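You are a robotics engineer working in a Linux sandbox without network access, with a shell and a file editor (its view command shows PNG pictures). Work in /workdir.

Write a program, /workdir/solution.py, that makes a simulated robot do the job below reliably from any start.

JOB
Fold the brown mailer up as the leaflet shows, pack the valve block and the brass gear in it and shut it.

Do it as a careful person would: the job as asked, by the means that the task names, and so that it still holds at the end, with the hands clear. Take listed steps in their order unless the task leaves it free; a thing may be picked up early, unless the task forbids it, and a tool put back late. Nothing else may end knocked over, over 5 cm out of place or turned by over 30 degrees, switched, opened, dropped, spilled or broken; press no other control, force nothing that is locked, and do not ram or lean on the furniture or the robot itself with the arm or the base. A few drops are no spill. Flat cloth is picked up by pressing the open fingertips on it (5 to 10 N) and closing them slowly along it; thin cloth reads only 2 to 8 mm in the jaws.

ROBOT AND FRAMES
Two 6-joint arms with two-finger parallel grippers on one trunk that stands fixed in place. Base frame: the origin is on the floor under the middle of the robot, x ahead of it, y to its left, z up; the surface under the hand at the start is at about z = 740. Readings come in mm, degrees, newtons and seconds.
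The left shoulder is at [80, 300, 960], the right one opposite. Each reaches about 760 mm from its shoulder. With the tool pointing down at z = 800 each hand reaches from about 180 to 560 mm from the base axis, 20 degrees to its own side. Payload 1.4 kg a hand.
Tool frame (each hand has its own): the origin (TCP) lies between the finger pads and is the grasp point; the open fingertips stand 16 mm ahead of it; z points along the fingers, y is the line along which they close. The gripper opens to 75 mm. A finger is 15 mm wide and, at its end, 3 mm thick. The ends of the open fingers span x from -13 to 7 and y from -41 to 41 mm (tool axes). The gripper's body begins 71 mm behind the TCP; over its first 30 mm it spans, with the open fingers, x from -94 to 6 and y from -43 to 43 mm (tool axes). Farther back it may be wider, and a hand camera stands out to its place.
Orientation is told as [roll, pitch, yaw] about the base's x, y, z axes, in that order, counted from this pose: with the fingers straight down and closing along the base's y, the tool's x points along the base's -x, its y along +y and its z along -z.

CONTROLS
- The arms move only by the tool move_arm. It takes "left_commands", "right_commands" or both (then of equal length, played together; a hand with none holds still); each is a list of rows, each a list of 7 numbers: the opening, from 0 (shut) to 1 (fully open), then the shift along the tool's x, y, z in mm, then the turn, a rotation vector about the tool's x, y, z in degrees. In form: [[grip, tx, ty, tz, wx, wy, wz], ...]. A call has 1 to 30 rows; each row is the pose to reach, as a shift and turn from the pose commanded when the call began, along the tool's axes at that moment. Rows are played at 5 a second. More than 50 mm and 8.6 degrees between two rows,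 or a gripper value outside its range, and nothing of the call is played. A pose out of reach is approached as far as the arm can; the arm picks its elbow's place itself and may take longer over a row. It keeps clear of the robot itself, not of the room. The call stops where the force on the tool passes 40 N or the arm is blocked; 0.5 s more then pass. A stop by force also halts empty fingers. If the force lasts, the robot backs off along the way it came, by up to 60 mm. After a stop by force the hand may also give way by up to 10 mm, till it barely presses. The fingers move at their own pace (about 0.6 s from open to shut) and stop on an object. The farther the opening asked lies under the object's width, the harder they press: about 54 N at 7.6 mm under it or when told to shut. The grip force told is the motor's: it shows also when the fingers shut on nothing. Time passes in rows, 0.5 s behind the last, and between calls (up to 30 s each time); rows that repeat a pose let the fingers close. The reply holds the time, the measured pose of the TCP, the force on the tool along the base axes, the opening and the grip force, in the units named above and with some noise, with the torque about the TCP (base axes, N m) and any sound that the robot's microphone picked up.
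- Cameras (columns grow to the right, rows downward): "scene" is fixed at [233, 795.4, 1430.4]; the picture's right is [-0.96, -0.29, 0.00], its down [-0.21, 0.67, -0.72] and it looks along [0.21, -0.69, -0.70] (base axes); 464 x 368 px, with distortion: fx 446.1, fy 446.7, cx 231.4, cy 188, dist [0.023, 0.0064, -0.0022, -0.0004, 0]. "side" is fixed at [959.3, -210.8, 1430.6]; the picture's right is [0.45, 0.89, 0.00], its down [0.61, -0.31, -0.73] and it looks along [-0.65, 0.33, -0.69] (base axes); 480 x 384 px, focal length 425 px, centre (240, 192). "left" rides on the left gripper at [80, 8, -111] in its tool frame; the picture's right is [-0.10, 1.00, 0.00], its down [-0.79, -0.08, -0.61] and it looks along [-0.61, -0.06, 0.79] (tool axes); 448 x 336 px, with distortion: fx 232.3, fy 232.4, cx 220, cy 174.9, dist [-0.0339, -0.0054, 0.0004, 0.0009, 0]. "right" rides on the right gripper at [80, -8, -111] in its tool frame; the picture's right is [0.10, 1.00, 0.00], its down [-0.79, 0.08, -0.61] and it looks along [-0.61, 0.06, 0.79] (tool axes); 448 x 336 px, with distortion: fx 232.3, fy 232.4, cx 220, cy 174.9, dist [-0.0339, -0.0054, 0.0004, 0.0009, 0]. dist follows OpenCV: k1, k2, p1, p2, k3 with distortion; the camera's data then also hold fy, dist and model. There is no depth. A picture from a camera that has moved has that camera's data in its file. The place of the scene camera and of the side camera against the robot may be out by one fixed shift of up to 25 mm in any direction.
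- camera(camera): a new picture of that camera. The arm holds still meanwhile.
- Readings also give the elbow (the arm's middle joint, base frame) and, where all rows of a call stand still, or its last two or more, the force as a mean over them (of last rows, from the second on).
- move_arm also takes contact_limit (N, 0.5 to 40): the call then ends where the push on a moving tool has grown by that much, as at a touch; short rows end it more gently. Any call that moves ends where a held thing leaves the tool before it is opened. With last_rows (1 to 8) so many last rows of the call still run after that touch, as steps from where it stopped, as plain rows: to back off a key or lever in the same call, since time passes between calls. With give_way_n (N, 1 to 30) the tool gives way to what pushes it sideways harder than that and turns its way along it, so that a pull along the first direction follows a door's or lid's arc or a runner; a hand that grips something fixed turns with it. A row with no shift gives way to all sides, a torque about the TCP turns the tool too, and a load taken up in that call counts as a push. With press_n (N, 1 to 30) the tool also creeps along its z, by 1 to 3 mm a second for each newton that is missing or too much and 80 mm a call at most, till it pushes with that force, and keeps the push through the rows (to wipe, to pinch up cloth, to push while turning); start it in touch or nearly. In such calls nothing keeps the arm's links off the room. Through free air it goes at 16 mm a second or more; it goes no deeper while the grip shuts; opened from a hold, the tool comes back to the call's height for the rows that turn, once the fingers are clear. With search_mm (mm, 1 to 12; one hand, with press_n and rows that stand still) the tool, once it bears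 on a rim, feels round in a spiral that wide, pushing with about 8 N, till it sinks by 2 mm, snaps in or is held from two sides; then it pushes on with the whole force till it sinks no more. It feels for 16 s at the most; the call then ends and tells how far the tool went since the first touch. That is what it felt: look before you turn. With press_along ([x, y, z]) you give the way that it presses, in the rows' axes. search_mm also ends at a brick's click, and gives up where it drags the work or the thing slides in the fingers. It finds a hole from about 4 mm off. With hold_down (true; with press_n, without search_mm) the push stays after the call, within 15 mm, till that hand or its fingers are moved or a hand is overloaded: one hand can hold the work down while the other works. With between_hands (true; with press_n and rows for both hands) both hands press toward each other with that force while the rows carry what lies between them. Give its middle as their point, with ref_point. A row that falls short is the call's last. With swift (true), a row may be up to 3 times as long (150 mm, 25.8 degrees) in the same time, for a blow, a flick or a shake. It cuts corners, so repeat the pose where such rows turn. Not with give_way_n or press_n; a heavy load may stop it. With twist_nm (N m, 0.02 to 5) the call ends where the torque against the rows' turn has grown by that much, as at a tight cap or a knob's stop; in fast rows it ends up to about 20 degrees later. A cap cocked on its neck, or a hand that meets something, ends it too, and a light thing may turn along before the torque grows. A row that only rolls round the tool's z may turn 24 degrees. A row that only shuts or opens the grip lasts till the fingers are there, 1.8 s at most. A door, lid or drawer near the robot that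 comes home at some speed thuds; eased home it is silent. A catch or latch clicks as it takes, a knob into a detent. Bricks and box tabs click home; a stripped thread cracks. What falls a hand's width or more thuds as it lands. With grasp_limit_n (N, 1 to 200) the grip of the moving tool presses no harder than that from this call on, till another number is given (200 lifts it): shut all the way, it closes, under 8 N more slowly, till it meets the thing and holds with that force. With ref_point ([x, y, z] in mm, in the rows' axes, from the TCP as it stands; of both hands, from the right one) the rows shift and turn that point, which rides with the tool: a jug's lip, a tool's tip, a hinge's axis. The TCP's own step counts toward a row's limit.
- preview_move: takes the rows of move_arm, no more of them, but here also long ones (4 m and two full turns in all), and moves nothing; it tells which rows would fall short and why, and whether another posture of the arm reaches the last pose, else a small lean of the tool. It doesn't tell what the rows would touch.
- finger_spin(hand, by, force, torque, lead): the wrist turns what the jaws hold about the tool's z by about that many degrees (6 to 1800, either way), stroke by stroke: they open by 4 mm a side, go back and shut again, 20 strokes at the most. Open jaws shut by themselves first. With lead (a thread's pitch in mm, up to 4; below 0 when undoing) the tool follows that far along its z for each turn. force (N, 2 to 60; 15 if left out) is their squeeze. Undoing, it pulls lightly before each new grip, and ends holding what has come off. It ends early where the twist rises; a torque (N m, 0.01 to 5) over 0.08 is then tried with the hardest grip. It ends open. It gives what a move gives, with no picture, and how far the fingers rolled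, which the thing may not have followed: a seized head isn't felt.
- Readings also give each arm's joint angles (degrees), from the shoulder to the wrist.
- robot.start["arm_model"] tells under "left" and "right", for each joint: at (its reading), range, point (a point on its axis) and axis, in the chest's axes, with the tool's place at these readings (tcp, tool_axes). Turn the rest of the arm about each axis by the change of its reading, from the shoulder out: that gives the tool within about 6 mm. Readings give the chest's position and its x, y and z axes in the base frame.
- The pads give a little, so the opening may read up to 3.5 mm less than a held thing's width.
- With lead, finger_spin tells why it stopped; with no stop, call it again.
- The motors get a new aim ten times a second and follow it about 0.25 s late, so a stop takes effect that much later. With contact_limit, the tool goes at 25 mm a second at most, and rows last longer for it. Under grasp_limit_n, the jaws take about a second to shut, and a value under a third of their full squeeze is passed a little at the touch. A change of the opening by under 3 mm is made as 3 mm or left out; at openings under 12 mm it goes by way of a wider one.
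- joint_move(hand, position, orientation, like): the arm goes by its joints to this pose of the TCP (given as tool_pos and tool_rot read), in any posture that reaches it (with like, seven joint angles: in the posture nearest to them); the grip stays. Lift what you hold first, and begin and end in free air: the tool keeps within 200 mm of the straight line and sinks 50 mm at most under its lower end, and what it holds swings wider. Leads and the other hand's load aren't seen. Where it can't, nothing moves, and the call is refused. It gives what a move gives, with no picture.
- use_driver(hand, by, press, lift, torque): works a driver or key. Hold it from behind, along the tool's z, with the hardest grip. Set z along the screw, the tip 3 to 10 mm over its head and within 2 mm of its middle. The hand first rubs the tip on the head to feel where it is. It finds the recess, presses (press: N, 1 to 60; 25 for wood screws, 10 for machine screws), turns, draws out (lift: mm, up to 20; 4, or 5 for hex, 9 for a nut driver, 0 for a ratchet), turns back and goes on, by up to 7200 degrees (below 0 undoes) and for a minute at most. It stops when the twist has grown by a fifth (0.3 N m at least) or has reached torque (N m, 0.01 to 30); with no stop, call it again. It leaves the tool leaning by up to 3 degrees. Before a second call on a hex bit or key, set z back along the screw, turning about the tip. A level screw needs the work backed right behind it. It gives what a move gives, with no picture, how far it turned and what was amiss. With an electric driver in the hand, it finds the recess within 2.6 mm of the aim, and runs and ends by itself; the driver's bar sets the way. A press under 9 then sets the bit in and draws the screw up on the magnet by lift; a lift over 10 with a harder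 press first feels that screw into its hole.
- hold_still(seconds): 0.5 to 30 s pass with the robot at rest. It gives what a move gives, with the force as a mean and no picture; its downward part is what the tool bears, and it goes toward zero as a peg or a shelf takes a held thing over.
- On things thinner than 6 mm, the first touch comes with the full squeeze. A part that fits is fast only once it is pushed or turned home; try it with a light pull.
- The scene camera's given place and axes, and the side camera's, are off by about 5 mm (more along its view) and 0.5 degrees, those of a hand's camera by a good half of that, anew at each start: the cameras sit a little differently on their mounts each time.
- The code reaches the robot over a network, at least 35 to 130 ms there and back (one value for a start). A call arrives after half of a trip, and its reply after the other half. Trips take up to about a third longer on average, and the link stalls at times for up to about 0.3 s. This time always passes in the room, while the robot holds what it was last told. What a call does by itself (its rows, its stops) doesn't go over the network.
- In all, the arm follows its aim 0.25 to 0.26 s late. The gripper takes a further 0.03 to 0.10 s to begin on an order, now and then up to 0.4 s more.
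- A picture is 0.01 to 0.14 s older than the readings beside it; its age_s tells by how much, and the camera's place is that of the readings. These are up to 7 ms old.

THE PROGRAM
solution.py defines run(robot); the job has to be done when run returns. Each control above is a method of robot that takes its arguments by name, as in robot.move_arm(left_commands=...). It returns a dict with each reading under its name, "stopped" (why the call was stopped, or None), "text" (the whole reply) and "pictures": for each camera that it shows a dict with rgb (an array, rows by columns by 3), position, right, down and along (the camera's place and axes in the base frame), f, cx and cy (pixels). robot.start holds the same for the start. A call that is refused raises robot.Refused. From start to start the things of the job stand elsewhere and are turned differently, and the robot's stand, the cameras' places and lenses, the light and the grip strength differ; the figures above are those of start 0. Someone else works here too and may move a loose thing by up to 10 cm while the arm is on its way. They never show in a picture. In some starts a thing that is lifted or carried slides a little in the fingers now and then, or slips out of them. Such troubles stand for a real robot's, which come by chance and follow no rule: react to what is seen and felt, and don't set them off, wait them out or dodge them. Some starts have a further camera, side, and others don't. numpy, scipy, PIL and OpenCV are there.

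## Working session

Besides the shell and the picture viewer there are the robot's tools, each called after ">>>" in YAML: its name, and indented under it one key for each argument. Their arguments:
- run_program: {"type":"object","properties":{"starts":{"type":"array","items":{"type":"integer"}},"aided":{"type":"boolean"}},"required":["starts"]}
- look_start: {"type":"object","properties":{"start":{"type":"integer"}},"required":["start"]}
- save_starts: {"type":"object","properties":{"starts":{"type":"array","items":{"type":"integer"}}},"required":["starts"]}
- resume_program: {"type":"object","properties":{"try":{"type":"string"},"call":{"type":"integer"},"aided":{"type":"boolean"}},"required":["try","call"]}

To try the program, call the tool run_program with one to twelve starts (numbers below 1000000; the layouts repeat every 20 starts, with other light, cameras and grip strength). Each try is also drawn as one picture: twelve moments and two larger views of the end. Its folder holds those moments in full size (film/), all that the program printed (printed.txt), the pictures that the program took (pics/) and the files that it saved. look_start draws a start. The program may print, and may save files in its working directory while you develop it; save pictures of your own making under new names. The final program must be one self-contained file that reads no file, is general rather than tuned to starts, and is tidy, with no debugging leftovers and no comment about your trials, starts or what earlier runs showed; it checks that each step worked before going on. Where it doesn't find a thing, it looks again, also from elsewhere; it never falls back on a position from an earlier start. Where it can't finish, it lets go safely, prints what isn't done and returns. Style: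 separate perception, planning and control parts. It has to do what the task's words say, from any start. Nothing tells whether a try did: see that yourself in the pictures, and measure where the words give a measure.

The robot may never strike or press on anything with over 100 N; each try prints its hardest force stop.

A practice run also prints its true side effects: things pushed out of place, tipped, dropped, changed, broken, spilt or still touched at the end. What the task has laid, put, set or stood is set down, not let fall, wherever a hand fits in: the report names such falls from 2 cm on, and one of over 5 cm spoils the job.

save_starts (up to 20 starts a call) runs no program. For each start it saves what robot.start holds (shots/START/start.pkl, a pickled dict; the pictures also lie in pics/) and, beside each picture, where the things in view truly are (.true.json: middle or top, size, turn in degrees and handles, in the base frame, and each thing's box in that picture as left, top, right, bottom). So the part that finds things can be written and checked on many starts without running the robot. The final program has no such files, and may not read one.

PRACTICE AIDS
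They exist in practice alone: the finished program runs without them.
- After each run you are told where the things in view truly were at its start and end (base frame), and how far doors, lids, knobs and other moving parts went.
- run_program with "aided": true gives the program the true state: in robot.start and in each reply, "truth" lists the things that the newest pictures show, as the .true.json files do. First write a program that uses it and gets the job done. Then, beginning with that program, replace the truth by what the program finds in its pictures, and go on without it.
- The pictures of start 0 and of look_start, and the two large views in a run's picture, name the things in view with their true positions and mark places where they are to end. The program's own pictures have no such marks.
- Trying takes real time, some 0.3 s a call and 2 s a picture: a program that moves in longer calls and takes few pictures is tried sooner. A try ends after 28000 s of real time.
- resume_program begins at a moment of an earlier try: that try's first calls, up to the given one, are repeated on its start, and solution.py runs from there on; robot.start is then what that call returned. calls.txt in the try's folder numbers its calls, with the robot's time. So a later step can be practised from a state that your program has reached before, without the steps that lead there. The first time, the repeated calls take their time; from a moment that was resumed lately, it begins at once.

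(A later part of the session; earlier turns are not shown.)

```bash
cd /workdir && wc -l src/* && cat dev/build.sh && cat dev/sub.py && cat src/d_planning.py
```

```text
  112 src/a_geometry.py
  211 src/b_models.py
  421 src/c_perception.py
  421 src/d_planning.py
  502 src/e_control.py
  385 src/f_job.py
 2052 total
#!/bin/bash
# dev/build.sh [experiment file] [state pickle]: builds solution.py
cd /workdir
cat src/[a-z]_*.py > solution.py
if [ -n "$1" ]; then
  cat dev/dbg.py >> solution.py
  if [ -n "$2" ]; then echo "STATE='$(base64 -w0 $2)'" >> solution.py; fi
  cat $1 >> solution.py
fi
python3 -c "import solution"
def sub(f,a,b,n=1):
    s=open(f).read(); assert s.count(a)>=1,(f,a); open(f,'w').write(s.replace(a,b) if n==0 else s.replace(a,b,n))
def cut(f,a,b):
    s=open(f).read(); return s[s.index(a):s.index(b,s.index(a))]
A,B,C,D,E_,F=['/workdir/src/'+x for x in ('a_geometry.py','b_models.py','c_perception.py','d_planning.py','e_control.py','f_job.py')]
# ======================================================================
# Planning: tool poses for the left hand in the mailer's frame; the right hand mirrors them
# ======================================================================

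MIRROR = np.diag([1.0, -1.0, 1.0, 1.0])


def attitude(lean, swing=0.0, spin=0.0):
    """The hand leans outward by lean, that lean is swung toward the robot, and the hand spins about its fingers."""
    return turn(Z, swing) @ turn(X, -lean) @ from_rpy(0, 0, spin)


class Way(NamedTuple):
    """A way point: the tool's pose, the opening, and the force with which a point of the tool pushes."""
    pose: np.ndarray
    opening: float
    force: np.ndarray = np.zeros(3)
    point: np.ndarray = TIP

    def shifted(self, shift):
        return self._replace(pose=pose(shift) @ self.pose)

    def pushing(self, force):
        return self._replace(force=np.array(force, float))

    def toward(self, other, share):
        rot = between(self.pose, other.pose, share)[:3, :3]
        opening, force, point, place = (a + share * (b - a) for a, b in zip(
            (*self[1:], apply(self.pose, self.point)), (*other[1:], apply(other.pose, other.point))))
        return Way(pose(place - rot @ point, rot), opening, force, point)


def fingertip_at(place, rot, opening=0.0, finger=1):
    """The way point that puts the inner edge of one fingertip at a place."""
    point = TIP + finger * opening / 2 * Y
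    return Way(pose(np.array(place, float) - rot @ point, rot), opening, point=point)


def placed(hand, frame, path):
    """A path planned for the left hand, for this hand in the base frame."""
    flip = np.eye(4) if hand == "left" else MIRROR
    return [Way(frame @ flip @ way.pose @ flip, way.opening, (frame @ flip)[:3, :3] @ way.force, apply(flip, way.point))
            for way in path]


def unplaced(hand, frame, way):
    """The reverse of placed, for one way point."""
    flip = np.eye(4) if hand == "left" else MIRROR
    return placed(hand, flip @ inverse(frame) @ flip, [way])[0]


def withdrawn(way, distance):
    """A way point drawn back along the fingers."""
    return way.shifted(-distance * way.pose[:3, 2])


CREASE_MOMENT = 1.95  # N mm for each mm of a crease's length
ABOVE_TABLE = 2.0


def finger_attitude(heading, tilt, lean):
    """The fingers close along a heading; the hand leans along it, and tilts across it to its camera's side."""
    return turn(Z, heading) @ turn(X, -lean) @ turn(Y, -tilt) @ from_rpy(0, 0, 0)


class Flap(NamedTuple):
    """A flap that lies flat and is lifted by its edge with the inner face of one open finger."""
    hinge: np.ndarray
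    outward: np.ndarray
    length: float
    moment: float
    thrust: float
    rot: np.ndarray
    finger: int
    opening: float = OPENING

    def way(self, reach, height, push=(0, 0), across=0.0, rot=None, opening=None):
        place = self.hinge + reach * self.outward + height * Z + across * Y
        way = fingertip_at(place, self.rot if rot is None else rot, self.opening if opening is None else opening, self.finger)
        return way.pushing(push[0] * self.outward + push[1] * Z)

    def catching(self):
        """Down on the table beside the edge; the press then eases slowly, till the finger slides against the edge."""
        beside, thrust = self.length + 6, min(self.thrust, 9)
        path = [self.way(beside, 10), self.way(beside, ABOVE_TABLE - 4, (0, -5))]
        path += [self.way(self.length, ABOVE_TABLE - 4 * share, (-thrust, -5 * share)) for share in np.linspace(1, 0, 10)]
        return path + [self.way(self.length, ABOVE_TABLE, (-self.thrust, 0))] * 2

    def on_edge(self, angle, share=1.0):
        """The fingertip bears on the edge, along the flap; friction carries the flap."""
        along, across = share * self.thrust, share * min(1, angle / 13) * self.moment / self.length
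        push = -along * cos(angle) - across * sin(angle), across * cos(angle) - along * sin(angle)
        return self.way(self.length * cos(angle), ABOVE_TABLE + self.length * sin(angle), push)

    def on_pad(self, angle, **more):
        """The edge of the raised flap lies against the finger's pad."""
        across = self.moment / self.length
        along = np.interp(angle, (25, 60), (1.2, 0)) * across
        push = -along * cos(angle) - across * sin(angle), across * cos(angle) - along * sin(angle)
        return self.way(self.length * cos(angle) + CARD / 2 * sin(angle), self.length * sin(angle) - 16, push, **more)

    def on_face(self, angle, lever, moment, **more):
        force = moment / lever
        return self.way(lever * cos(angle) + CARD / 2 * sin(angle), CARD / 2 * (1 - cos(angle)) + lever * sin(angle),
                        (-force * sin(angle), force * cos(angle)), **more)


WALL_MOMENT = CREASE_MOMENT * 2 * EAR_HINGE
FRONT = Flap(np.array([-HALF_DEPTH, 24, 0]), -X, WALL, WALL_MOMENT, 15, finger_attitude(-90, 15, -8), -1, 52)
BACK_EAR = Flap(np.array([83, EAR_HINGE, 0]), Y, EAR, CREASE_MOMENT * 58, 8, finger_attitude(0, 12, 6), 1)
SIDE_WALL = Flap(np.array([0, HALF_WIDTH, 0]), Y, 129.8, CREASE_MOMENT * 115, 5, finger_attitude(0, 25, 5), 1)


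def holding(u, v, tilt=35.0, back=8.0):
    """Shut fingertips on the card; the hand is narrow along u."""
    return fingertip_at((u, v, CARD + 5 * sin(tilt) + 3 * sin(back)), finger_attitude(-90, tilt, -back))


class Hold(NamedTuple):
    """Shut fingertips press on the card; the hand comes in from a way point."""
    way: Way
    force: float
    back: float = 90.0
    aside: tuple = (0, 0, 0)

    @property
    def entry(self):
        return withdrawn(self.way, self.back).shifted(self.aside)


HOLD_FOR_BACK = Hold(holding(15, 15, 35, 13), 18)
HOLD_FOR_FRONT = Hold(holding(36, -8, 35, -20), 16, 90, (-30, 0, 20))
HOLD_ASIDE = Hold(fingertip_at((0, 42, CARD + 2.5), finger_attitude(0, 18, 14)), 14, 120, (0, 30, 0))
HOLD_OUTSIDE = Hold(fingertip_at((15, 151, CARD + 2.5), finger_attitude(0, 10, 26)), 16)


def _posts(*posts, opening=0.0):
    return [Way(pose(place, finger_attitude(*angles)), opening) for place, angles in posts]


STATION = pose((370, 0, TABLE))  # the frame of the poses that don't depend on where the mailer lies
REST, *LOOKOUTS = _posts(((-60, 300, 200), (-45, 10, 0)), ((15, 220, 215), (-26, 7, 0)), ((-40, 260, 205), (-122, 8, 11)))
SURVEY = _posts(((-25, 205, 130), (-100, 25, -35)), ((55, 0, 120), (-90, 10, 5)), ((15, 140, 130), (-40, 40, 60)),
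                ((-50, 40, 175), (55, -10, 50)), ((-65, 30, 155), (40, 30, 5)), ((45, 95, 100), (45, 35, -5)),
                ((40, 75, 135), (55, -20, -5)))
SEARCH = _posts(((30, 370, 215), (0, 10, 0)), ((110, 340, 200), (5, 28, 0)), ((-60, 380, 220), (0, -8, 0)),
                ((100, 170, 210), (-10, 22, 0)))
OVER_BOX = _posts(((-40, 150, 150), (-80, 5, 0)), ((-14, 22, 105), (-90, -7, 0)), opening=OPENING)  # in the mailer's frame
SHELF_FRONT, SHELF_TOP = 175.0, 865.0


def intrusion(way, table):
    """How far a hand would reach into the robot's own shelf, or past the free top of the table, where the leaflet leans."""
    x, y, z = apply(way.pose, np.vstack(hand_parts(way.opening) + [CAMERA_STICK])).T
    depth = np.minimum(SHELF_FRONT - x, SHELF_TOP - z)
    if table:
        depth = np.maximum(depth, np.minimum(x - 0.4 * (z - TABLE) - table.far, 320 - np.abs(y)))
    return depth.max()


def feasible(arm, table, path):
    """Whether an arm reaches these way points with room to spare."""
    joints = arm.middle
    for way in path:
        joints, miss = arm.solve(way.pose, joints)
        if miss > 0.5 or np.abs(joints[:, None] - arm.range).min() < 4 or intrusion(way, table) > -6:
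            return False
        if np.linalg.norm(arm.chain(joints)[1][3] - arm.points[1]) > arm.stretch - 8:
            return False
    return True


class Purchase(NamedTuple):
    """Where shut fingertips bear on the blank's rim to slide it: they come down at the mouth and move in to the seat."""
    mouth: tuple
    seat: tuple
    attitudes: tuple


NOTCH = Purchase((128, 125), (121, 101), ((-90, 16, 0), (-90, 16, -10), (-65, 20, -18), (-45, 25, -25)))
BETWEEN_TABS = Purchase((0, 246), (0, 225), ((-90, -6, 0), (-90, 0, 0), (-45, 0, 0)))


def sliding(hand, arm, table, purchase, start, goal):
    """The path that takes the blank from one frame to another. The fingers lean ahead, so that their tips brush the table lightly."""
    mouth, seat = (np.array([u, SIDE[hand] * v, -1.0]) for u, v in purchase[:2])
    line = [apply(between(start, goal, share), seat) for share in (0, 0.25, 0.5, 0.75, 1, 1, 1)]
    places = [apply(start, mouth) + height * Z for height in (90, 20, 8, 0)] + line
    places += [line[-1] + 2 * Z, apply(goal, 0.6 * seat + 0.4 * mouth) + 10 * Z, apply(goal, mouth) + 90 * Z]
    for ahead, angles in product((15, 7, 0), purchase.attitudes):
        upright = placed(hand, np.eye(4), [Way(pose(rot=finger_attitude(*angles)), 0)])[0].pose[:3, :3]
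        rot = turn(unit(np.cross(Z, line[-1] - line[0])), ahead) @ upright
        path = [fingertip_at(place + np.abs(rot[2, :2]) @ (5.5, 3) * Z, rot) for place in places]
        if feasible(arm, table, path):
            return path
    return None


class Grasp(NamedTuple):
    """The fingers reach down the sides of an item; they close along y of the frame."""
    hand: str
    frame: np.ndarray
    tilt: float
    lean: float

    def way(self, opening, height=0.0):
        place = 2 * self.tilt / PACKING_TILT, 0, 5.5 + height + max(opening, 36) / 2 * abs(sin(self.lean))
        return placed(self.hand, self.frame, [fingertip_at(place, finger_attitude(0, self.tilt, self.lean), opening, 0)])[0]

    def reachable(self, arm, table):
        return feasible(arm, table, [withdrawn(self.way(OPENING), back) for back in (HOVER, 100, 80, 60, 0)] + [self.way(0, 25)])


PACKING_TILT, HOVER = 35.0, 120.0
CLEARING = 355.0  # how far to either side the hands pass low over the table while they fold


def grasps(hand, item, frame):
    """Ways to take an item, the best first."""
    turns = np.arange(-120, 76, 15) if item.round else wrap(SIDE[hand] * yaw_of(frame) + np.array([0, 180]))
    options = [(abs(heading + 10) / 60 + abs(tilt - PACKING_TILT) / 4 + abs(lean) / 3, heading, tilt, lean)
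               for heading in turns if -140 < heading < 95 for tilt in (PACKING_TILT, 45, 20, 5) for lean in (0, -7, 7, -13, 13)]
    return [Grasp(hand, on_table(*frame[:2, 3], SIDE[hand] * heading, TABLE), tilt, lean) for _, heading, tilt, lean in sorted(options)]


def gap_to_blank(point, start, goal):
    """How near the flat blank comes to a point while it slides from one frame to another."""
    spots = np.array([apply(inverse(between(start, goal, share)), point) for share in np.linspace(0, 1, 12)])
    return 0.0 if (panel_at(spots) >= 0).any() else np.linalg.norm((spots[:, None] - EDGE_POINT)[..., :2], axis=2).min()


def out_of_the_way(item, frame, start, goal):
    return np.abs(apply(frame, item.corners)[:, 1]).min() > CLEARING and gap_to_blank(frame[:3, 3], start, goal) > item.radius + 12


def parking_places(hand, item, table, start, goal):
    """Frames where an item can wait while the mailer is folded, the best first."""
    frames = [on_table(x, SIDE[hand] * y, 0, TABLE) for y in (395, 430, 465, 500) for x in (430, 480, 380, 530, 330)]
    return [frame for frame in frames if table.bears(frame[:3, 3], item.radius + 15) and out_of_the_way(item, frame, start, goal)]


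def lift_path(flap, angle):
    """From the caught edge up to an angle."""
    return [flap.on_edge(a) for a in np.linspace(0, angle, int(angle // 6) + 1)[1:]]


def sprung_back(angle):
    """Where a crease comes to rest after it was folded to an angle."""
    return 0.57 * (angle - 12)


def release_path(flap, angle):
    """Back down to where the flap rests, and off its edge."""
    rest = sprung_back(angle)
    back = [flap.on_edge(a, share) for a, share in zip(np.linspace(angle, rest, 4), (0.7, 0.5, 0.3, 0))]
    return back + [back[-1].shifted(10 * flap.outward + 3 * Z)]


def wall_moment(angle):
    """What it takes to hold a wall at an angle; near the floor its ears press on the side walls."""
    return np.interp(angle, (0, 13, 133, 146), (0, 1, 1, 2.5)) * WALL_MOMENT


def sweep(way_at, start, end, step=8):
    return [way_at(a) for a in np.linspace(start, end, int(abs(end - start) // step) + 2)]


def slack(path):
    return [way.pushing((0, 0, 0)) for way in path]


def behind_back_wall(angle, lever, v, gap):
    """A place outside the back wall, or the lid that goes on from it, and the push that holds the wall there."""
    bend = min(angle, 13) * max(0, 1 - WALL / lever)
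    outward = np.array([sin(angle + bend), 0, -cos(angle + bend)])
    top = np.array([HALF_DEPTH + WALL * cos(angle), v, CARD / 2 + WALL * sin(angle)])
    place = top + (lever - WALL) * np.cross(outward, Y) + (CARD / 2 + gap) * outward
    return place, -outward * wall_moment(angle) / lever


def ear_root_path():
    """One open finger slides in under the raised ear, wedges it up and lifts the back wall by the ear's root."""
    flat, steep, thrust = attitude(62, 10), attitude(38, 5), np.array([0, -6, 0])
    path = [fingertip_at((u, v, z), flat, OPENING) for u, v, z in ((95, 165, 50), (97, 152, 9), (104, 112, 5))]
    path += [fingertip_at((106, v, 3), rot, OPENING).pushing(thrust * k) for v, rot, k in ((103, flat, 0.5), (98, steep, 1))]
    for angle in (0, 6, 13, 22, 32, 42, 52):
        place, push = behind_back_wall(angle, 49.5, 98, -3)
        path.append(fingertip_at(place, turn(Y, -0.8 * angle) @ steep, OPENING).pushing(push + thrust * np.interp(angle, (6, 22), (1, 1.3))))
    return path


def at_back_wall(angle):
    """Shut fingers carry the lid's far end over, and move down to the wall for the last of the way."""
    share = np.interp(angle, (80, 115), (0, 1))
    rot = between(pose(rot=attitude(72, np.interp(angle, (25, 70), (17, 10)))), pose(rot=finger_attitude(-90, 42, 5)), share)[:3, :3]
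    place, push = behind_back_wall(angle, np.interp(angle, (25, 95, 115, 138), (180, 176, 125, 66)), 84 - 20 * share, 7 - 3.5 * share)
    point = TIP - 24 * (1 - share) * Z
    return Way(pose(place - rot @ point, rot), 0.0, push, point)


def at_front_wall(angle):
    """The near finger pushes the wall over; the wall's top passes between the fingers."""
    rot = finger_attitude(-90, np.interp(angle, (40, 80), (15, 35)), -np.interp(angle, (100, 150), (5, 10)))
    more = dict(rot=rot, across=np.interp(angle, (70, 130), (0, 22)), opening=np.interp(angle, (45, 100), (OPENING, 24)))
    return FRONT.on_pad(angle, **more) if angle < 85 else FRONT.on_face(angle, np.interp(angle, (110, 140), (45, 50)), 0.7 * WALL_MOMENT, **more)


def nudging_front_wall(angle):
    return FRONT.on_face(angle, 50, 0.3 * WALL_MOMENT, rot=finger_attitude(-90, 38, -22), across=36, opening=0).shifted(-3 * X)


def ear_pose(wall, wall_angle, angle):
    return Mailer(np.eye(4), {wall: wall_angle, f"left {wall} ear": angle}).panel_poses()[f"left {wall} ear"]


def at_ear(wall, wall_angle, angle):
    """Shut fingers on the outer face of the left ear of the front or back wall."""
    panel, lever = ear_pose(wall, wall_angle, angle), 40
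    if wall == "front":
        u, gap = -HALF_DEPTH - np.interp(angle, (60, 120), (12, 20)), 5.5
        rot = finger_attitude(-90, np.interp(angle, (60, 130), (42, 38)), np.interp(angle, (0, 150), (-8, 8)))
    else:
        u, gap = HALF_DEPTH + np.interp(angle, (20, 90), (36, 25)), 4
        rot = finger_attitude(0, np.interp(angle, (20, 100), (12, 32)), np.interp(angle, (10, 90, 150), (62, 30, 25)))
    place = apply(panel, (u, EAR_HINGE + lever, -gap))
    return fingertip_at(place, rot).pushing(panel[:3, 2] * CREASE_MOMENT * 58 / lever)


def on_back_ear(wall_angle, opening=0.0, height=0.0):
    """The fingers take the back wall's ear by its faces and turn with the wall."""
    place = apply(ear_pose("back", wall_angle, 90), (HALF_DEPTH + 33, EAR_HINGE + 37, CARD / 2))
    return fingertip_at(place + height * (Z - 0.85 * X), finger_attitude(0, max(wall_angle - 45, -2) + height / 4, 0), opening, 0)


def at_side(angle):
    """Up to 90 degrees the side rises as one; from there to 270 the inner wall rolls over, ending between the fingers."""
    bend = max(angle - 90, 0)
    angles = {"left outer": min(angle, 90), "left rim": min(bend, 90), "left inner": max(bend - 90, 0)}
    panel = Mailer(np.eye(4), angles).panel_poses()["left inner"]
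    lever = np.interp(angle, (40, 90), (45, 34))
    rot = finger_attitude(0, np.interp(angle, (10, 70, 150), (12, 30, 38)), np.interp(angle, (10, 90, 180, 250), (62, 22, 18, 0)))
    place = apply(panel, (0, 168.1 + lever, -np.interp(angle, (90, 180, 230), (5, 3, 0))))
    across = (HALF_WIDTH + CARD / 2 - place[1]) / rot[1, 1]
    opening = np.interp(angle, (90, 130), (0, 60)) if angle < 180 else min(60, across + 2)
    force = CREASE_MOMENT * 112 / (lever + np.interp(angle, (90, 105), (70, 3))) * panel[:3, 2]
    if angle > 180:
        force[1] = -np.interp(angle, (180, 240), (0, 2))
    return fingertip_at(place, rot, opening, -1).pushing(force)


def on_rim(opening, height=0.0, force=0.0):
    """The fingers straddle the double wall, and the palm lies over its top."""
    rot = finger_attitude(0, 43, 0)
    return Way(pose(np.array([-30, 94.5, 68 + height]) - rot @ PALM, rot), opening, -force * Z, PALM)


def at_foot_of_side(opening, lean=0.0):
    """The fingertips straddle the double wall just over the floor."""
    return fingertip_at((0, 100.5 - max(opening, 12) / 2 + 3 * (opening > 0), 9.5), finger_attitude(0, 28, lean), opening, 0)


def lid_panel(name, lid=0.0, tuck=0.0, wing=0.0):
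    return Mailer(np.eye(4), {"back": 90, "lid": lid, "tuck": tuck, "left wing": wing}).panel_poses()[name]


LID_ROOT, LID_END = HALF_DEPTH + WALL, HALF_DEPTH + WALL + LID


def on_front_wall(opening):
    return fingertip_at((-HALF_DEPTH, 25, 38), finger_attitude(-90, 30, 0), opening, 0)


def at_wing(angle):
    """The near finger pushes the wing round; the far one comes up behind the lid and bears against it."""
    panel, lever = lid_panel("left wing", wing=angle), 36
    rot = finger_attitude(-90, np.interp(angle, (0, 60, 115), (52, 58, 76)), 0)
    place = apply(panel, (LID_ROOT + 50, HALF_LID + lever, -np.interp(angle, (0, 90), (5, 0))))
    opening = min(60, HALF_DEPTH + CARD / 2 + np.interp(angle, (105, 135), (14, 0)) - place[0])
    force = CREASE_MOMENT * 100 / lever * panel[:3, 2]
    force[0] = min(force[0], 0)
    return fingertip_at(place, rot, opening, -1).pushing(force * np.interp(angle, (130, 165), (1, 0)))


def on_tuck(angle, opening=0.0):
    """The fingers take the tuck by its faces and turn with it; opened, the upper one pushes it on."""
    place = apply(lid_panel("tuck", tuck=angle), (LID_END + 41, 25, 0 if opening else CARD / 2))
    return fingertip_at(place, finger_attitude(-90, 45, -min(angle, 72)), opening, 1)


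JAW_DEPTH = 45.0


def over_tuck(depth):
    """The jaws go down over the lid and narrow, so that the near finger folds the tuck in between them."""
    far, near = np.interp(depth, (8, 32), (22, 2)), np.interp(depth, (-26, 0, 20, JAW_DEPTH), (-39, -45, -43, -38))
    place, opening = (HALF_DEPTH + CARD / 2 + far, 20, WALL + LID + 3 - depth), far - near
    force = np.interp(depth, (-25, 0, 25), (0, 4, 4)) * np.array([0.15, 0, -1])
    return fingertip_at(place, finger_attitude(-90, 35, 0), opening, 1).pushing(force)


def carrying_lid(angle, opening=40.0, force=4.0):
    """Lid and tuck lie between the jaws and turn with the hand; the far pad bears on the lid's end."""
    lean = angle + min(angle / 2, 4)
    place = apply(lid_panel("lid", lid=angle), (LID_END + CARD / 2, 20, 0)) + JAW_DEPTH * np.array([sin(lean), 0, -cos(lean)])
    return fingertip_at(place, finger_attitude(-90, 35, -lean), opening, 1).pushing(-force * Z)


def astride_lid(lid, tuck, force=0.0):
    """One fingertip stands on the tuck and, once the hand may lean, one on the lid; each stays on its spot."""
    near = apply(lid_panel("tuck", lid=lid, tuck=tuck), (LID_END + 35, 20, 0))
    span = apply(lid_panel("lid", lid=lid), (LID_END - 42, 20, 0)) - near
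    rot = finger_attitude(-90, 28, -max(np.degrees(np.arctan2(span[2], span[0])), 0))
    return fingertip_at(near - 2.5 * rot[:, 2], rot, np.linalg.norm(span), -1).pushing(-force * Z)


def on_lid(lid, lean, opening, force):
    """The far fingertip presses on the lid."""
    place = apply(lid_panel("lid", lid=lid), (LID_END - 42, 20, -2.5))
    return fingertip_at(place, finger_attitude(-90, 28, -lean), opening, 1).pushing(-force * Z)
```

```bash
cd /workdir && cat src/e_control.py
```

```text
# ======================================================================
# Control
# ======================================================================

BRISK = dict(step=35, spin=6.5)


class Trouble(Exception):
    """A step did not go as planned."""


class Slip(Trouble):
    """The fingers lost touch with what was between them."""


def row_named(text, last):
    """The row of a call that a reply's text speaks of."""
    row = re.search(r"rows? (\d+)", text)
    return min(int(row[1]), last) if row else last


class Hand:
    """One arm: what it last read and what it was last told."""

    def __init__(self, name, start):
        self.name = name
        self.model = ArmModel(start["arm_model"][name], np.array(start["chest position"]))
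        self.calibration, self.card_colour = Calibration(self.model), CARD_COLOUR
        self.read(start)
        self.halt(min(self.width, OPENING))

    def read(self, reply):
        self.reading = pose(reply[f"{self.name}_tool_pos"], from_rpy(*reply[f"{self.name}_tool_rot"]))
        self.joints = np.array(reply[f"{self.name}_joint angles"])[ArmModel.JOINTS]
        self.width = reply[f"{self.name}_gripper_width"]
        self.squeeze = reply[f"{self.name}_gripper_force"]
        self.force = np.array(reply[f"{self.name}_ft_force"])
        self.torque = np.array(reply[f"{self.name}_ft_torque"])

    @property
    def pose(self):
        """Where the tool truly is."""
        return self.calibration.correction(self.joints) @ self.reading

    @property
    def lag(self):
        """From where the pushing point of the tool is to where it should be."""
        return apply(self.aim.pose, self.aim.point) - apply(self.pose, self.aim.point)

    def halt(self, opening):
        """The command now stands where the tool is."""
        self.command, self.aim, self.adrift = self.reading, Way(self.pose, opening), False
        self.aimed_joints, self.heading = self.joints + self.calibration.offsets(self.joints), np.zeros(6)

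    def command_for(self, way):
        """The pose to command next: it makes up for calibration, friction and the force wanted, as far as a row can."""
        goal = inverse(self.calibration.base) @ way.pose
        joints = self.model.solve(goal, self.aimed_joints)[0]
        self.heading = np.clip(self.heading + (joints - self.aimed_joints) / 0.4, -1, 1)
        lead = (self.model.FRICTION * self.heading - self.calibration.offsets(joints)
                + self.model.deflection(joints, apply(goal, way.point), way.force))
        self.aim, self.aimed_joints = way, joints
        wanted = self.model.chain(joints + lead)[0] @ inverse(self.model.chain(joints)[0]) @ goal
        change = motion_vector(inverse(self.command) @ wanted)
        return between(self.command, wanted, 1 / max(1, np.linalg.norm(change[:3]) / 49, np.linalg.norm(change[3:]) / 8.3))


class Body:
    """Moves the hands through true poses and takes pictures."""

    def __init__(self, robot):
        self.robot = robot
        self.hands = {name: Hand(name, robot.start) for name in HANDS}
        self.clicked, self.table = False, None

    def __getitem__(self, name):
        return self.hands[name]

    def _take_in(self, reply):
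        for hand in self.hands.values():
            hand.read(reply)
        self.clicked |= "click" in str(reply.get("heard"))

    def _rows(self, paths, step, spin):
        """Paths of equal length, cut in step into way points of one row each."""
        rows = [{name: self[name].aim for name in paths}]
        for ways in zip(*paths.values()):
            last, count = rows[-1], 1
            for name, way in zip(paths, ways):
                change = motion_vector(inverse(last[name].pose) @ way.pose)
                count = max(count, np.linalg.norm(change[:3]) / step, np.linalg.norm(change[3:]) / spin,
                            np.linalg.norm(way.force - last[name].force) / 4)
            count = int(np.ceil(count))
            rows += [{name: last[name].toward(way, k / count) for name, way in zip(paths, ways)}
                     for k in range(1, count + 1)]
        return rows[1:]

    def _play(self, rows, **options):
        """One call of the robot."""
        commands = {name: [self[name].command] for name in rows[0]}
        for name, told in commands.items():
            hand, options[f"{name}_commands"] = self[name], []
            for row in rows:
                hand.command = hand.command_for(row[name])
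                told.append(hand.command)
                grip = float(np.clip(row[name].opening / OPENING, 0, 1))
                options[f"{name}_commands"].append([grip] + motion_vector(inverse(told[0]) @ hand.command).tolist())
        try:
            reply = self.robot.move_arm(**options)
        except self.robot.Refused as refusal:
            self._ended_at(commands, 0)
            raise Trouble(f"a move was refused ({refusal})") from None
        self._take_in(reply)
        if reply["stopped"]:
            for name in commands:
                self[name].halt(self[name].aim.opening)
                self[name].adrift = True
            raise (Slip if "left the tool" in reply["stopped"] else Trouble)(reply["stopped"])
        for key, text in reply.items():
            if "out of reach" in key:
                self._ended_at(commands, row_named(text, len(rows)))
                raise Trouble(f"{key}: {text}")

    def _ended_at(self, commands, row):
        """The robot keeps the command of that row, or one near it."""
        for name, told in commands.items():
            self[name].halt(self[name].aim.opening)
            self[name].command, self[name].adrift = told[row], row > 0

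    def anchor(self, name):
        """In free air: makes the robot's command the one that is reckoned with here."""
        hand = self[name]
        try:
            self._take_in(self.robot.joint_move(hand=name, position=hand.command[:3, 3].tolist(),
                                                orientation=to_rpy(hand.command[:3, :3]).tolist()))
        except self.robot.Refused:
            hand.command = hand.command @ inverse(hand.aim.pose) @ hand.pose
        hand.adrift = False

    def follow(self, paths, step=10.0, spin=5.0, carrying=False, **options):
        """Plays a path for each hand named; step and spin limit the mm and degrees of a row."""
        rows = self._rows(paths, step, spin)
        for name in paths:
            if max(intrusion(row[name], self.table) for row in rows) > max(intrusion(self[name].aim, self.table), 0) + 1:
                raise Trouble("there is no room for the hand")
        while rows:
            played = 30
            try:
                self._play(rows[:played], **options)
            except Slip as slip:
                if carrying:
                    raise
                played = row_named(str(slip), min(len(rows), played) - 1)
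                rows[played:] = self._rows({name: [row[name] for row in rows[played:]] for name in paths}, step, spin)
            rows = rows[played:]

    def move(self, name, *path, **options):
        self.follow({name: path}, **options)

    def look(self, name):
        """A picture from one hand's camera."""
        own = self[name]
        view = View(self.robot.camera(camera=name)["pictures"][name], name, own.joints)
        view.pose = own.calibration.camera(view.joints, view.reported)
        view.balance(own.card_colour)
        for hand in self.hands.values():
            parts = [apply(hand.pose, part) for part in hand_parts(hand.width)]
            view.hide(parts[:-1] if hand is own else parts + hand.model.links(hand.joints), 6)
        return view


class Worker:
    """The motions of the job. They are planned in the frame of self.mailer, which is what was last seen."""

    def __init__(self, body):
        self.body, self.mailer = body, None
        self.holds = {}  # hand -> (what it holds by, the way point that it keeps)

    # ---- moving and holding

    @property
    def idle(self):
        return [hand for hand in HANDS if hand not in self.holds]

    def move(self, hand, *path, **options):
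        """Plays a path planned in the mailer's frame; a hand that holds the mailer pushes against it."""
        paths = {hand: placed(hand, self.mailer.frame, path)}
        if OTHER[hand] in self.holds:
            hold = self.holds[OTHER[hand]][1]
            pushes = [way.force * (1, 1, 0) for way in paths[hand]]
            paths[OTHER[hand]] = [hold.pushing(hold.force - min(0.85 * np.linalg.norm(push), 8) * unit(push)) for push in pushes]
        self.body.follow(paths, **options)

    def travel(self, hand, *path):
        self.move(hand, *path, **BRISK)

    def here(self, hand):
        """The way point that a hand aims at, in the mailer's frame."""
        return unplaced(hand, self.mailer.frame, self.body[hand].aim).pushing((0, 0, 0))

    def post(self, hands, *ways):
        self.body.follow({hand: placed(hand, STATION, ways) for hand in hands}, **BRISK)

    def rest(self, *hands):
        away = [hand for hand in hands if not np.allclose(self.body[hand].aim.pose, placed(hand, STATION, [REST])[0].pose)]
        if away:
            self.post(away, REST)
        for hand in hands:
            if self.body[hand].adrift:
                self.body.anchor(hand)

    def keep(self, hand, by):
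        self.holds[hand] = by, self.body[hand].aim

    def holding(self, hand, by):
        return hand in self.holds and self.holds[hand][0] is by

    def hold(self, hand, hold):
        """One hand presses on the card; the other is left free, at rest."""
        if not self.holding(hand, hold):
            self.free_hands()
            self.travel(hand, hold.entry, withdrawn(hold.way, 90), withdrawn(hold.way, 12))
            self.move(hand, hold.way, hold.way.pushing(-hold.force * Z))
            self.keep(hand, hold)

    def let_go(self, hand):
        by, way = self.holds.pop(hand)[0], self.here(hand)
        if isinstance(by, Hold):
            self.move(hand, way, way.shifted(8 * Z))
            self.travel(hand, withdrawn(way.shifted(8 * Z), 90))
        else:
            self.move(hand, way, way, *[way._replace(opening=36)] * 3)
            self.travel(hand, self.here(hand).shifted((-10, 0, 35)), self.here(hand).shifted((-30, 0, 80)))

    def free_hands(self):
        for hand in list(self.holds):
            self.let_go(hand)
        self.rest(*HANDS)

    def insist(self, hand, way):
        """Pushes harder for as long as the fingers stay short of a way point."""
        for gain in (1.4, 1.8, 2.3):
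            if self.body[hand].lag @ unit(self.body[hand].aim.force) > 1:
                self.move(hand, *[way.pushing(gain * way.force)] * 2)

    def edge_away(self, hand, *shifts):
        """Makes the first of these shifts that the arm can make."""
        for shift in shifts:
            try:
                return self.body.move(hand, *[self.body[hand].aim.shifted(shift)] * 2, step=20)
            except Trouble:
                continue

    def back_off(self):
        """After a trouble: both hands stop pushing, then each opens, draws back along its fingers and rises."""
        with suppress(Trouble):
            self.body.follow({hand: slack([self.body[hand].aim] * 3) for hand in HANDS})
        for hand in sorted(HANDS, key=lambda name: name in self.holds):
            self.holds.pop(hand, None)
            arm, aside = self.body[hand], SIDE[hand] * Y
            if arm.pose[2, 3] < TABLE + 195 or abs(arm.pose[1, 3]) < 150:
                arm.aim = Way(arm.aim.pose, min(max(arm.width + 12, 30), OPENING) if arm.width > 1.5 else 0.0)
                back = 10 * Z - 70 * arm.pose[:3, 2]
                self.edge_away(hand, 0 * Z)
                self.edge_away(hand, back, back * (0, 1, 1), 20 * X + 50 * aside + 50 * Z, 50 * aside)
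                rise = max(TABLE + 150 - arm.pose[2, 3], 0) * Z
                self.edge_away(hand, rise, rise + 60 * aside)
            self.rest(hand)

    # ---- sliding the mailer

    def slide_blank(self, goal):
        """The notches rise with the back wall, and a push up there would tip the blank over."""
        purchase = NOTCH if self.mailer.angles["back"] < 5 else BETWEEN_TABS
        paths = {hand: sliding(hand, self.body[hand].model, self.body.table, purchase, self.mailer.frame, goal) for hand in HANDS}
        if None in paths.values():
            raise Trouble("the hands can't reach the mailer")
        for part, pace in ((slice(2), BRISK), (slice(2, -1), dict(step=7)), (slice(-1, None), BRISK)):
            self.body.follow({hand: path[part] for hand, path in paths.items()}, **pace)

    def slide_box(self, hand, goal):
        """One hand takes the front wall and slides the box to a frame."""
        self.hold_front_wall(hand, 0)
        self.body.move(hand, *[placed(hand, between(self.mailer.frame, goal, share), [on_front_wall(0)])[0] for share in (0.5, 1, 1)])
        self.mailer = Mailer(goal, self.mailer.angles)
        self.let_go(hand)

    # ---- front and back walls, ears

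    def lift_edge(self, hand, flap, angle):
        """Catches the edge of a flap that lies flat, and lifts it till it stays raised."""
        self.travel(hand, flap.way(flap.length + 6, 80), flap.way(flap.length + 6, 20))
        self.move(hand, *flap.catching(), step=4)
        self.move(hand, *lift_path(flap, angle), step=7)
        self.move(hand, *release_path(flap, angle))
        self.travel(hand, self.here(hand).shifted(8 * flap.outward + 60 * Z))

    def lift_by_ear_root(self, hand):
        path = ear_root_path()
        self.travel(hand, path[0].shifted((-20, 40, 40)), path[0])
        self.move(hand, *path[1:], step=6)
        self.move(hand, *slack(path[:6:-1]))
        self.travel(hand, self.here(hand).shifted((0, 40, 5)), self.here(hand).shifted((0, 80, 25)))

    def push_lid(self, hand, to):
        path = sweep(at_back_wall, self.mailer.angles["back"] - 12, to)
        entry = slack(path)[0]
        self.travel(hand, entry.shifted((-30, 130, 40)), entry.shifted((-6, 100, 0)))
        self.move(hand, entry, *path[1:], path[-1])
        self.move(hand, *slack(sweep(at_back_wall, to, sprung_back(to) - 8)))
        self.travel(hand, self.here(hand).shifted((0, 100, 0)), self.here(hand).shifted((-30, 130, 20)))

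    def push_front_wall(self, hand):
        """Folds the front wall nearly onto the floor, so that it springs back to upright."""
        start = self.mailer.angles["front"]
        entry = slack([at_front_wall(start)])[0]
        self.travel(hand, entry.shifted((-10, 0, 90)), entry.shifted((-10, 0, 15)))
        self.move(hand, entry.shifted(-10 * X), entry, *sweep(at_front_wall, start, 132))
        for angle in range(137, 162, 4):
            self.move(hand, at_front_wall(angle - 2), at_front_wall(angle))
            if np.linalg.norm(self.body[hand].force) > (22 if angle > 155 else 30):
                break
        self.move(hand, *slack(sweep(at_front_wall, angle, 80)))
        self.travel(hand, self.here(hand).shifted((0, 10, 70)))

    def nudge_front_wall(self, hand):
        path = sweep(nudging_front_wall, min(self.mailer.angles["front"] - 15, 55), 96)
        self.travel(hand, withdrawn(path[0], 70).shifted(30 * Z), withdrawn(path[0], 10).shifted(15 * Z))
        self.move(hand, *path, path[-1])
        self.move(hand, *slack(path[::-3]), withdrawn(slack(path)[1], 60))

    def fold_ear(self, hand, wall, to=170):
        def way_at(angle):
            return at_ear(wall, stands - np.interp(angle, (110, 160), (0, 10 if wall == "front" else 4)), angle)

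        stands, start = self.mailer.angles[wall], self.mailer.angles[f"{hand} {wall} ear"]
        entry = slack([way_at(start)])[0]
        behind = -(18 if wall == "front" else 12) * ear_pose(wall, stands, start)[:3, 2]
        self.travel(hand, withdrawn(entry, 90).shifted(behind + 30 * Z), withdrawn(entry, 35).shifted(behind))
        self.move(hand, entry.shifted(behind), entry, *sweep(way_at, start, to), way_at(to))
        self.move(hand, *slack(sweep(way_at, to, 80)))
        self.travel(hand, withdrawn(self.here(hand), 90))

    # ---- side walls

    def hold_back_wall(self, hand):
        """Takes the back wall by its ear and turns it nearly upright."""
        start = self.mailer.angles["back"]
        self.travel(hand, on_back_ear(start, 40, 80), on_back_ear(start, 40, 40))
        self.move(hand, on_back_ear(start, 40))
        self.move(hand, *[on_back_ear(start)] * 5, grasp_limit_n=200)
        self.turn_back_wall(hand, 76)

    def turn_back_wall(self, hand, to):
        self.move(hand, *sweep(lambda angle: on_back_ear(angle).pushing(-np.interp(angle, (40, 70), (4, 12)) * Z),
                               self.mailer.angles["back"], to))
        self.keep(hand, on_back_ear)
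        self.mailer = self.mailer.folded({"back": to})

    def raise_side(self, hand):
        """Brings the side up to 105 degrees, from under it or, where it is bent further, from beside it."""
        start = sum(self.mailer.angles[f"{hand} {part}"] for part in SIDE_PARTS)
        if start < 50:
            entry = slack([at_side(8)])[0]
            self.travel(hand, withdrawn(entry, 60).shifted(40 * Z), withdrawn(entry, 35))
            self.move(hand, entry, *sweep(at_side, 8, 105))
        else:
            entry = slack([at_side(45)])[0]
            self.travel(hand, entry.shifted((0, 50, 70)), entry.shifted((0, 30, -35)))
            self.move(hand, entry.shifted((0, -30, -25)), at_side(90).shifted(-45 * Z), at_side(105).shifted(-30 * Z))

    def roll_side(self, hand):
        for start, end in ((105, 165), (165, 180), (180, 195), (195, 255)):
            self.move(hand, *sweep(at_side, start, end))

    def seat_side(self, hand):
        """Pinches the double wall and presses it home; tells whether its tabs clicked."""
        self.body.clicked = False
        for _ in range(4):
            self.move(hand, at_foot_of_side(34, 7), *[at_foot_of_side(0, 7)] * 4, *[at_foot_of_side(0)] * 3, grasp_limit_n=200, spin=2)
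            if self.body[hand].width < 10.5:
                break
        self.move(hand, *[at_foot_of_side(20)] * 3, on_rim(20, 5))
        self.move(hand, *[on_rim(0, 5)] * 6, grasp_limit_n=7)
        for force in (8, 14, 18, 22):
            self.move(hand, *[on_rim(0, 0, force)] * 2)
            if self.body.clicked or np.linalg.norm(self.body[hand].force) > 30:
                break
        self.move(hand, *[on_rim(20, 0, 0 if self.body.clicked else force - 2)] * 3)
        self.move(hand, on_rim(24), on_rim(24, 6))
        return self.body.clicked

    def hold_side(self, hand):
        """Takes the finished double wall, from just over it."""
        self.move(hand, on_rim(24, 3), on_rim(24, 0, 6), *[on_rim(0, 0, 14)] * 5, grasp_limit_n=25)
        self.keep(hand, on_rim)

    # ---- items

    def straddle(self, item, grasp):
        """Brings the open fingers down on either side of an item."""
        hand, way = self.body[grasp.hand], grasp.way(min(item.width + 28, OPENING))
        self.body.move(hand.name, withdrawn(way, 35), step=25)
        self.body.move(hand.name, way, way)
        if hand.lag[2] < -7:
            raise Trouble(f"a finger came down on the {item.name}")

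    def take(self, item, grasp):
        """Closes on an item and lifts it a little; tells how much higher than planned the fingers hold it."""
        hand = grasp.hand
        self.body.move(hand, *[grasp.way(0)] * 6, grasp_limit_n=200)
        higher = -self.body[hand].lag[2]
        self.carry(item, hand)
        self.carry(item, hand, grasp.way(0, 22))
        return higher

    def carry(self, item, hand, *path, step=20):
        if path:
            self.body.move(hand, *path, step=step, carrying=True)
        if abs(self.body[hand].width - item.width + 1.5) > 5:
            raise Slip(f"the {item.name} is not in the fingers")

    def set_down(self, item, hand, way):
        self.carry(item, hand, way.shifted(8 * Z), way, way.pushing(-2 * Z), step=10)
        free = way._replace(opening=item.width + 12)
        self.body.move(hand, *[free] * 4, free.shifted(25 * Z))
        self.body.move(hand, withdrawn(free.shifted(65 * Z), 20), withdrawn(free.shifted(65 * Z), 70), **BRISK)

    def put_aside(self, item, grasp, parking):
        higher = self.take(item, grasp)
        self.carry(item, grasp.hand, parking.way(0, 22))
        self.set_down(item, grasp.hand, parking.way(0, higher))

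    def put_in(self, item, grasp):
        hand, frame = grasp.hand, self.mailer.frame
        down = grasp._replace(frame=frame @ pose((*item.spot, CARD))).way(0, self.take(item, grasp))
        u, out = frame[:3, 0], SIDE[hand] * frame[:3, 1]
        beside = down.shifted(-10 * u + (205 - SIDE[hand] * item.spot[1]) * out)
        self.carry(item, hand, beside.shifted(25 * Z))
        self.carry(item, hand, beside.shifted(88 * Z), down.shifted(-6 * u + 86 * Z), step=32)
        self.carry(item, hand, down.shifted(-3 * u + 40 * Z), step=10)
        self.set_down(item, hand, down)

    # ---- wings, tuck and lid

    def hold_front_wall(self, hand, force=15):
        entry = on_front_wall(36)
        self.travel(hand, entry.shifted((-10, 30, 85)), entry.shifted((0, 0, 45)))
        self.move(hand, entry, *[on_front_wall(0)] * 5, on_front_wall(0).pushing(-force * Z), grasp_limit_n=200)
        self.keep(hand, on_front_wall)
        if self.body[hand].width < 1:
            raise Trouble("the fingers missed the front wall")

    def fold_wing(self, hand):
        start = self.mailer.angles[f"{hand} wing"]
        entry = slack([at_wing(start)])[0]
        behind = -10 * lid_panel("left wing", wing=start)[:3, 2]
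        self.travel(hand, entry.shifted(behind + (-25, 105, 50)), entry.shifted(behind + (0, 55, 15)))
        self.move(hand, entry.shifted(behind), entry, *sweep(at_wing, start, 90))
        self.move(hand, *sweep(at_wing, 90, 170), *[at_wing(170)] * 2, grasp_limit_n=25)
        self.move(hand, *slack(sweep(at_wing, 170, 75, 16)))
        self.travel(hand, self.here(hand).shifted((0, 70, 25)))

    def bend_tuck(self, hand):
        start = max(self.mailer.angles["tuck"], 0)
        entry = on_tuck(start, 44).shifted(20 * X)
        self.travel(hand, withdrawn(entry, 55).shifted((-30, 30, 0)), withdrawn(entry, 45))
        self.move(hand, entry, *[on_tuck(start)] * 5, grasp_limit_n=200)
        self.move(hand, *sweep(lambda angle: on_tuck(angle).pushing((min(angle / 6, 2), 0, -8)), start, 72))
        over = sweep(lambda angle: on_tuck(angle, 22).pushing((2, 0, -5.5)), 72, 100)
        self.move(hand, *over)
        self.insist(hand, over[-1])
        self.move(hand, *sweep(lambda angle: on_tuck(angle, 22), 100, 72), on_tuck(55, 34))
        self.travel(hand, withdrawn(self.here(hand), 50))

    def crease_lid(self, hand):
        entry = over_tuck(-40)
        self.travel(hand, entry.shifted((-40, 30, 35)), entry.shifted(15 * Z))
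        self.move(hand, *sweep(over_tuck, -40, JAW_DEPTH))
        self.move(hand, *sweep(carrying_lid, 0, 52, 5))
        self.move(hand, *sweep(lambda angle: carrying_lid(angle, 40, 1), 52, 34), *[carrying_lid(34, 68, 0)] * 3)
        self.travel(hand, withdrawn(self.here(hand), 80))

    def shut_lid(self, hand):
        """Steers the tuck in behind the front wall, then presses the lid down."""
        lid, tuck = self.mailer.angles["lid"], self.mailer.angles["tuck"]
        entry = astride_lid(lid, tuck)
        self.travel(hand, entry.shifted((-20, 60, 70)), entry.shifted(45 * Z), entry.shifted(20 * Z))
        self.move(hand, entry, *[astride_lid(*stage) for stage in ((35, 88, 2), (44, 96, 3)) if stage[0] > lid])
        self.move(hand, astride_lid(max(lid, 47), 112, 3), astride_lid(max(lid, 50), 128, 4))
        for angle in (60, 68):
            self.move(hand, astride_lid(max(lid, angle - 4), 128, 5), astride_lid(max(lid, angle), 126, 6))
        self.move(hand, astride_lid(70, 100, 7), on_lid(72, 5, 65, 7), on_lid(76, -8, OPENING, 7), on_lid(80, -8, OPENING, 7))
        self.press_lid(hand)

    def press_lid(self, hand):
        for force in (8, 14):
            self.move(hand, *[on_lid(90, -8, OPENING, force)] * 3)
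        self.move(hand, self.here(hand), self.here(hand).shifted(30 * Z), step=4)
        self.travel(hand, withdrawn(self.here(hand), 110))
```

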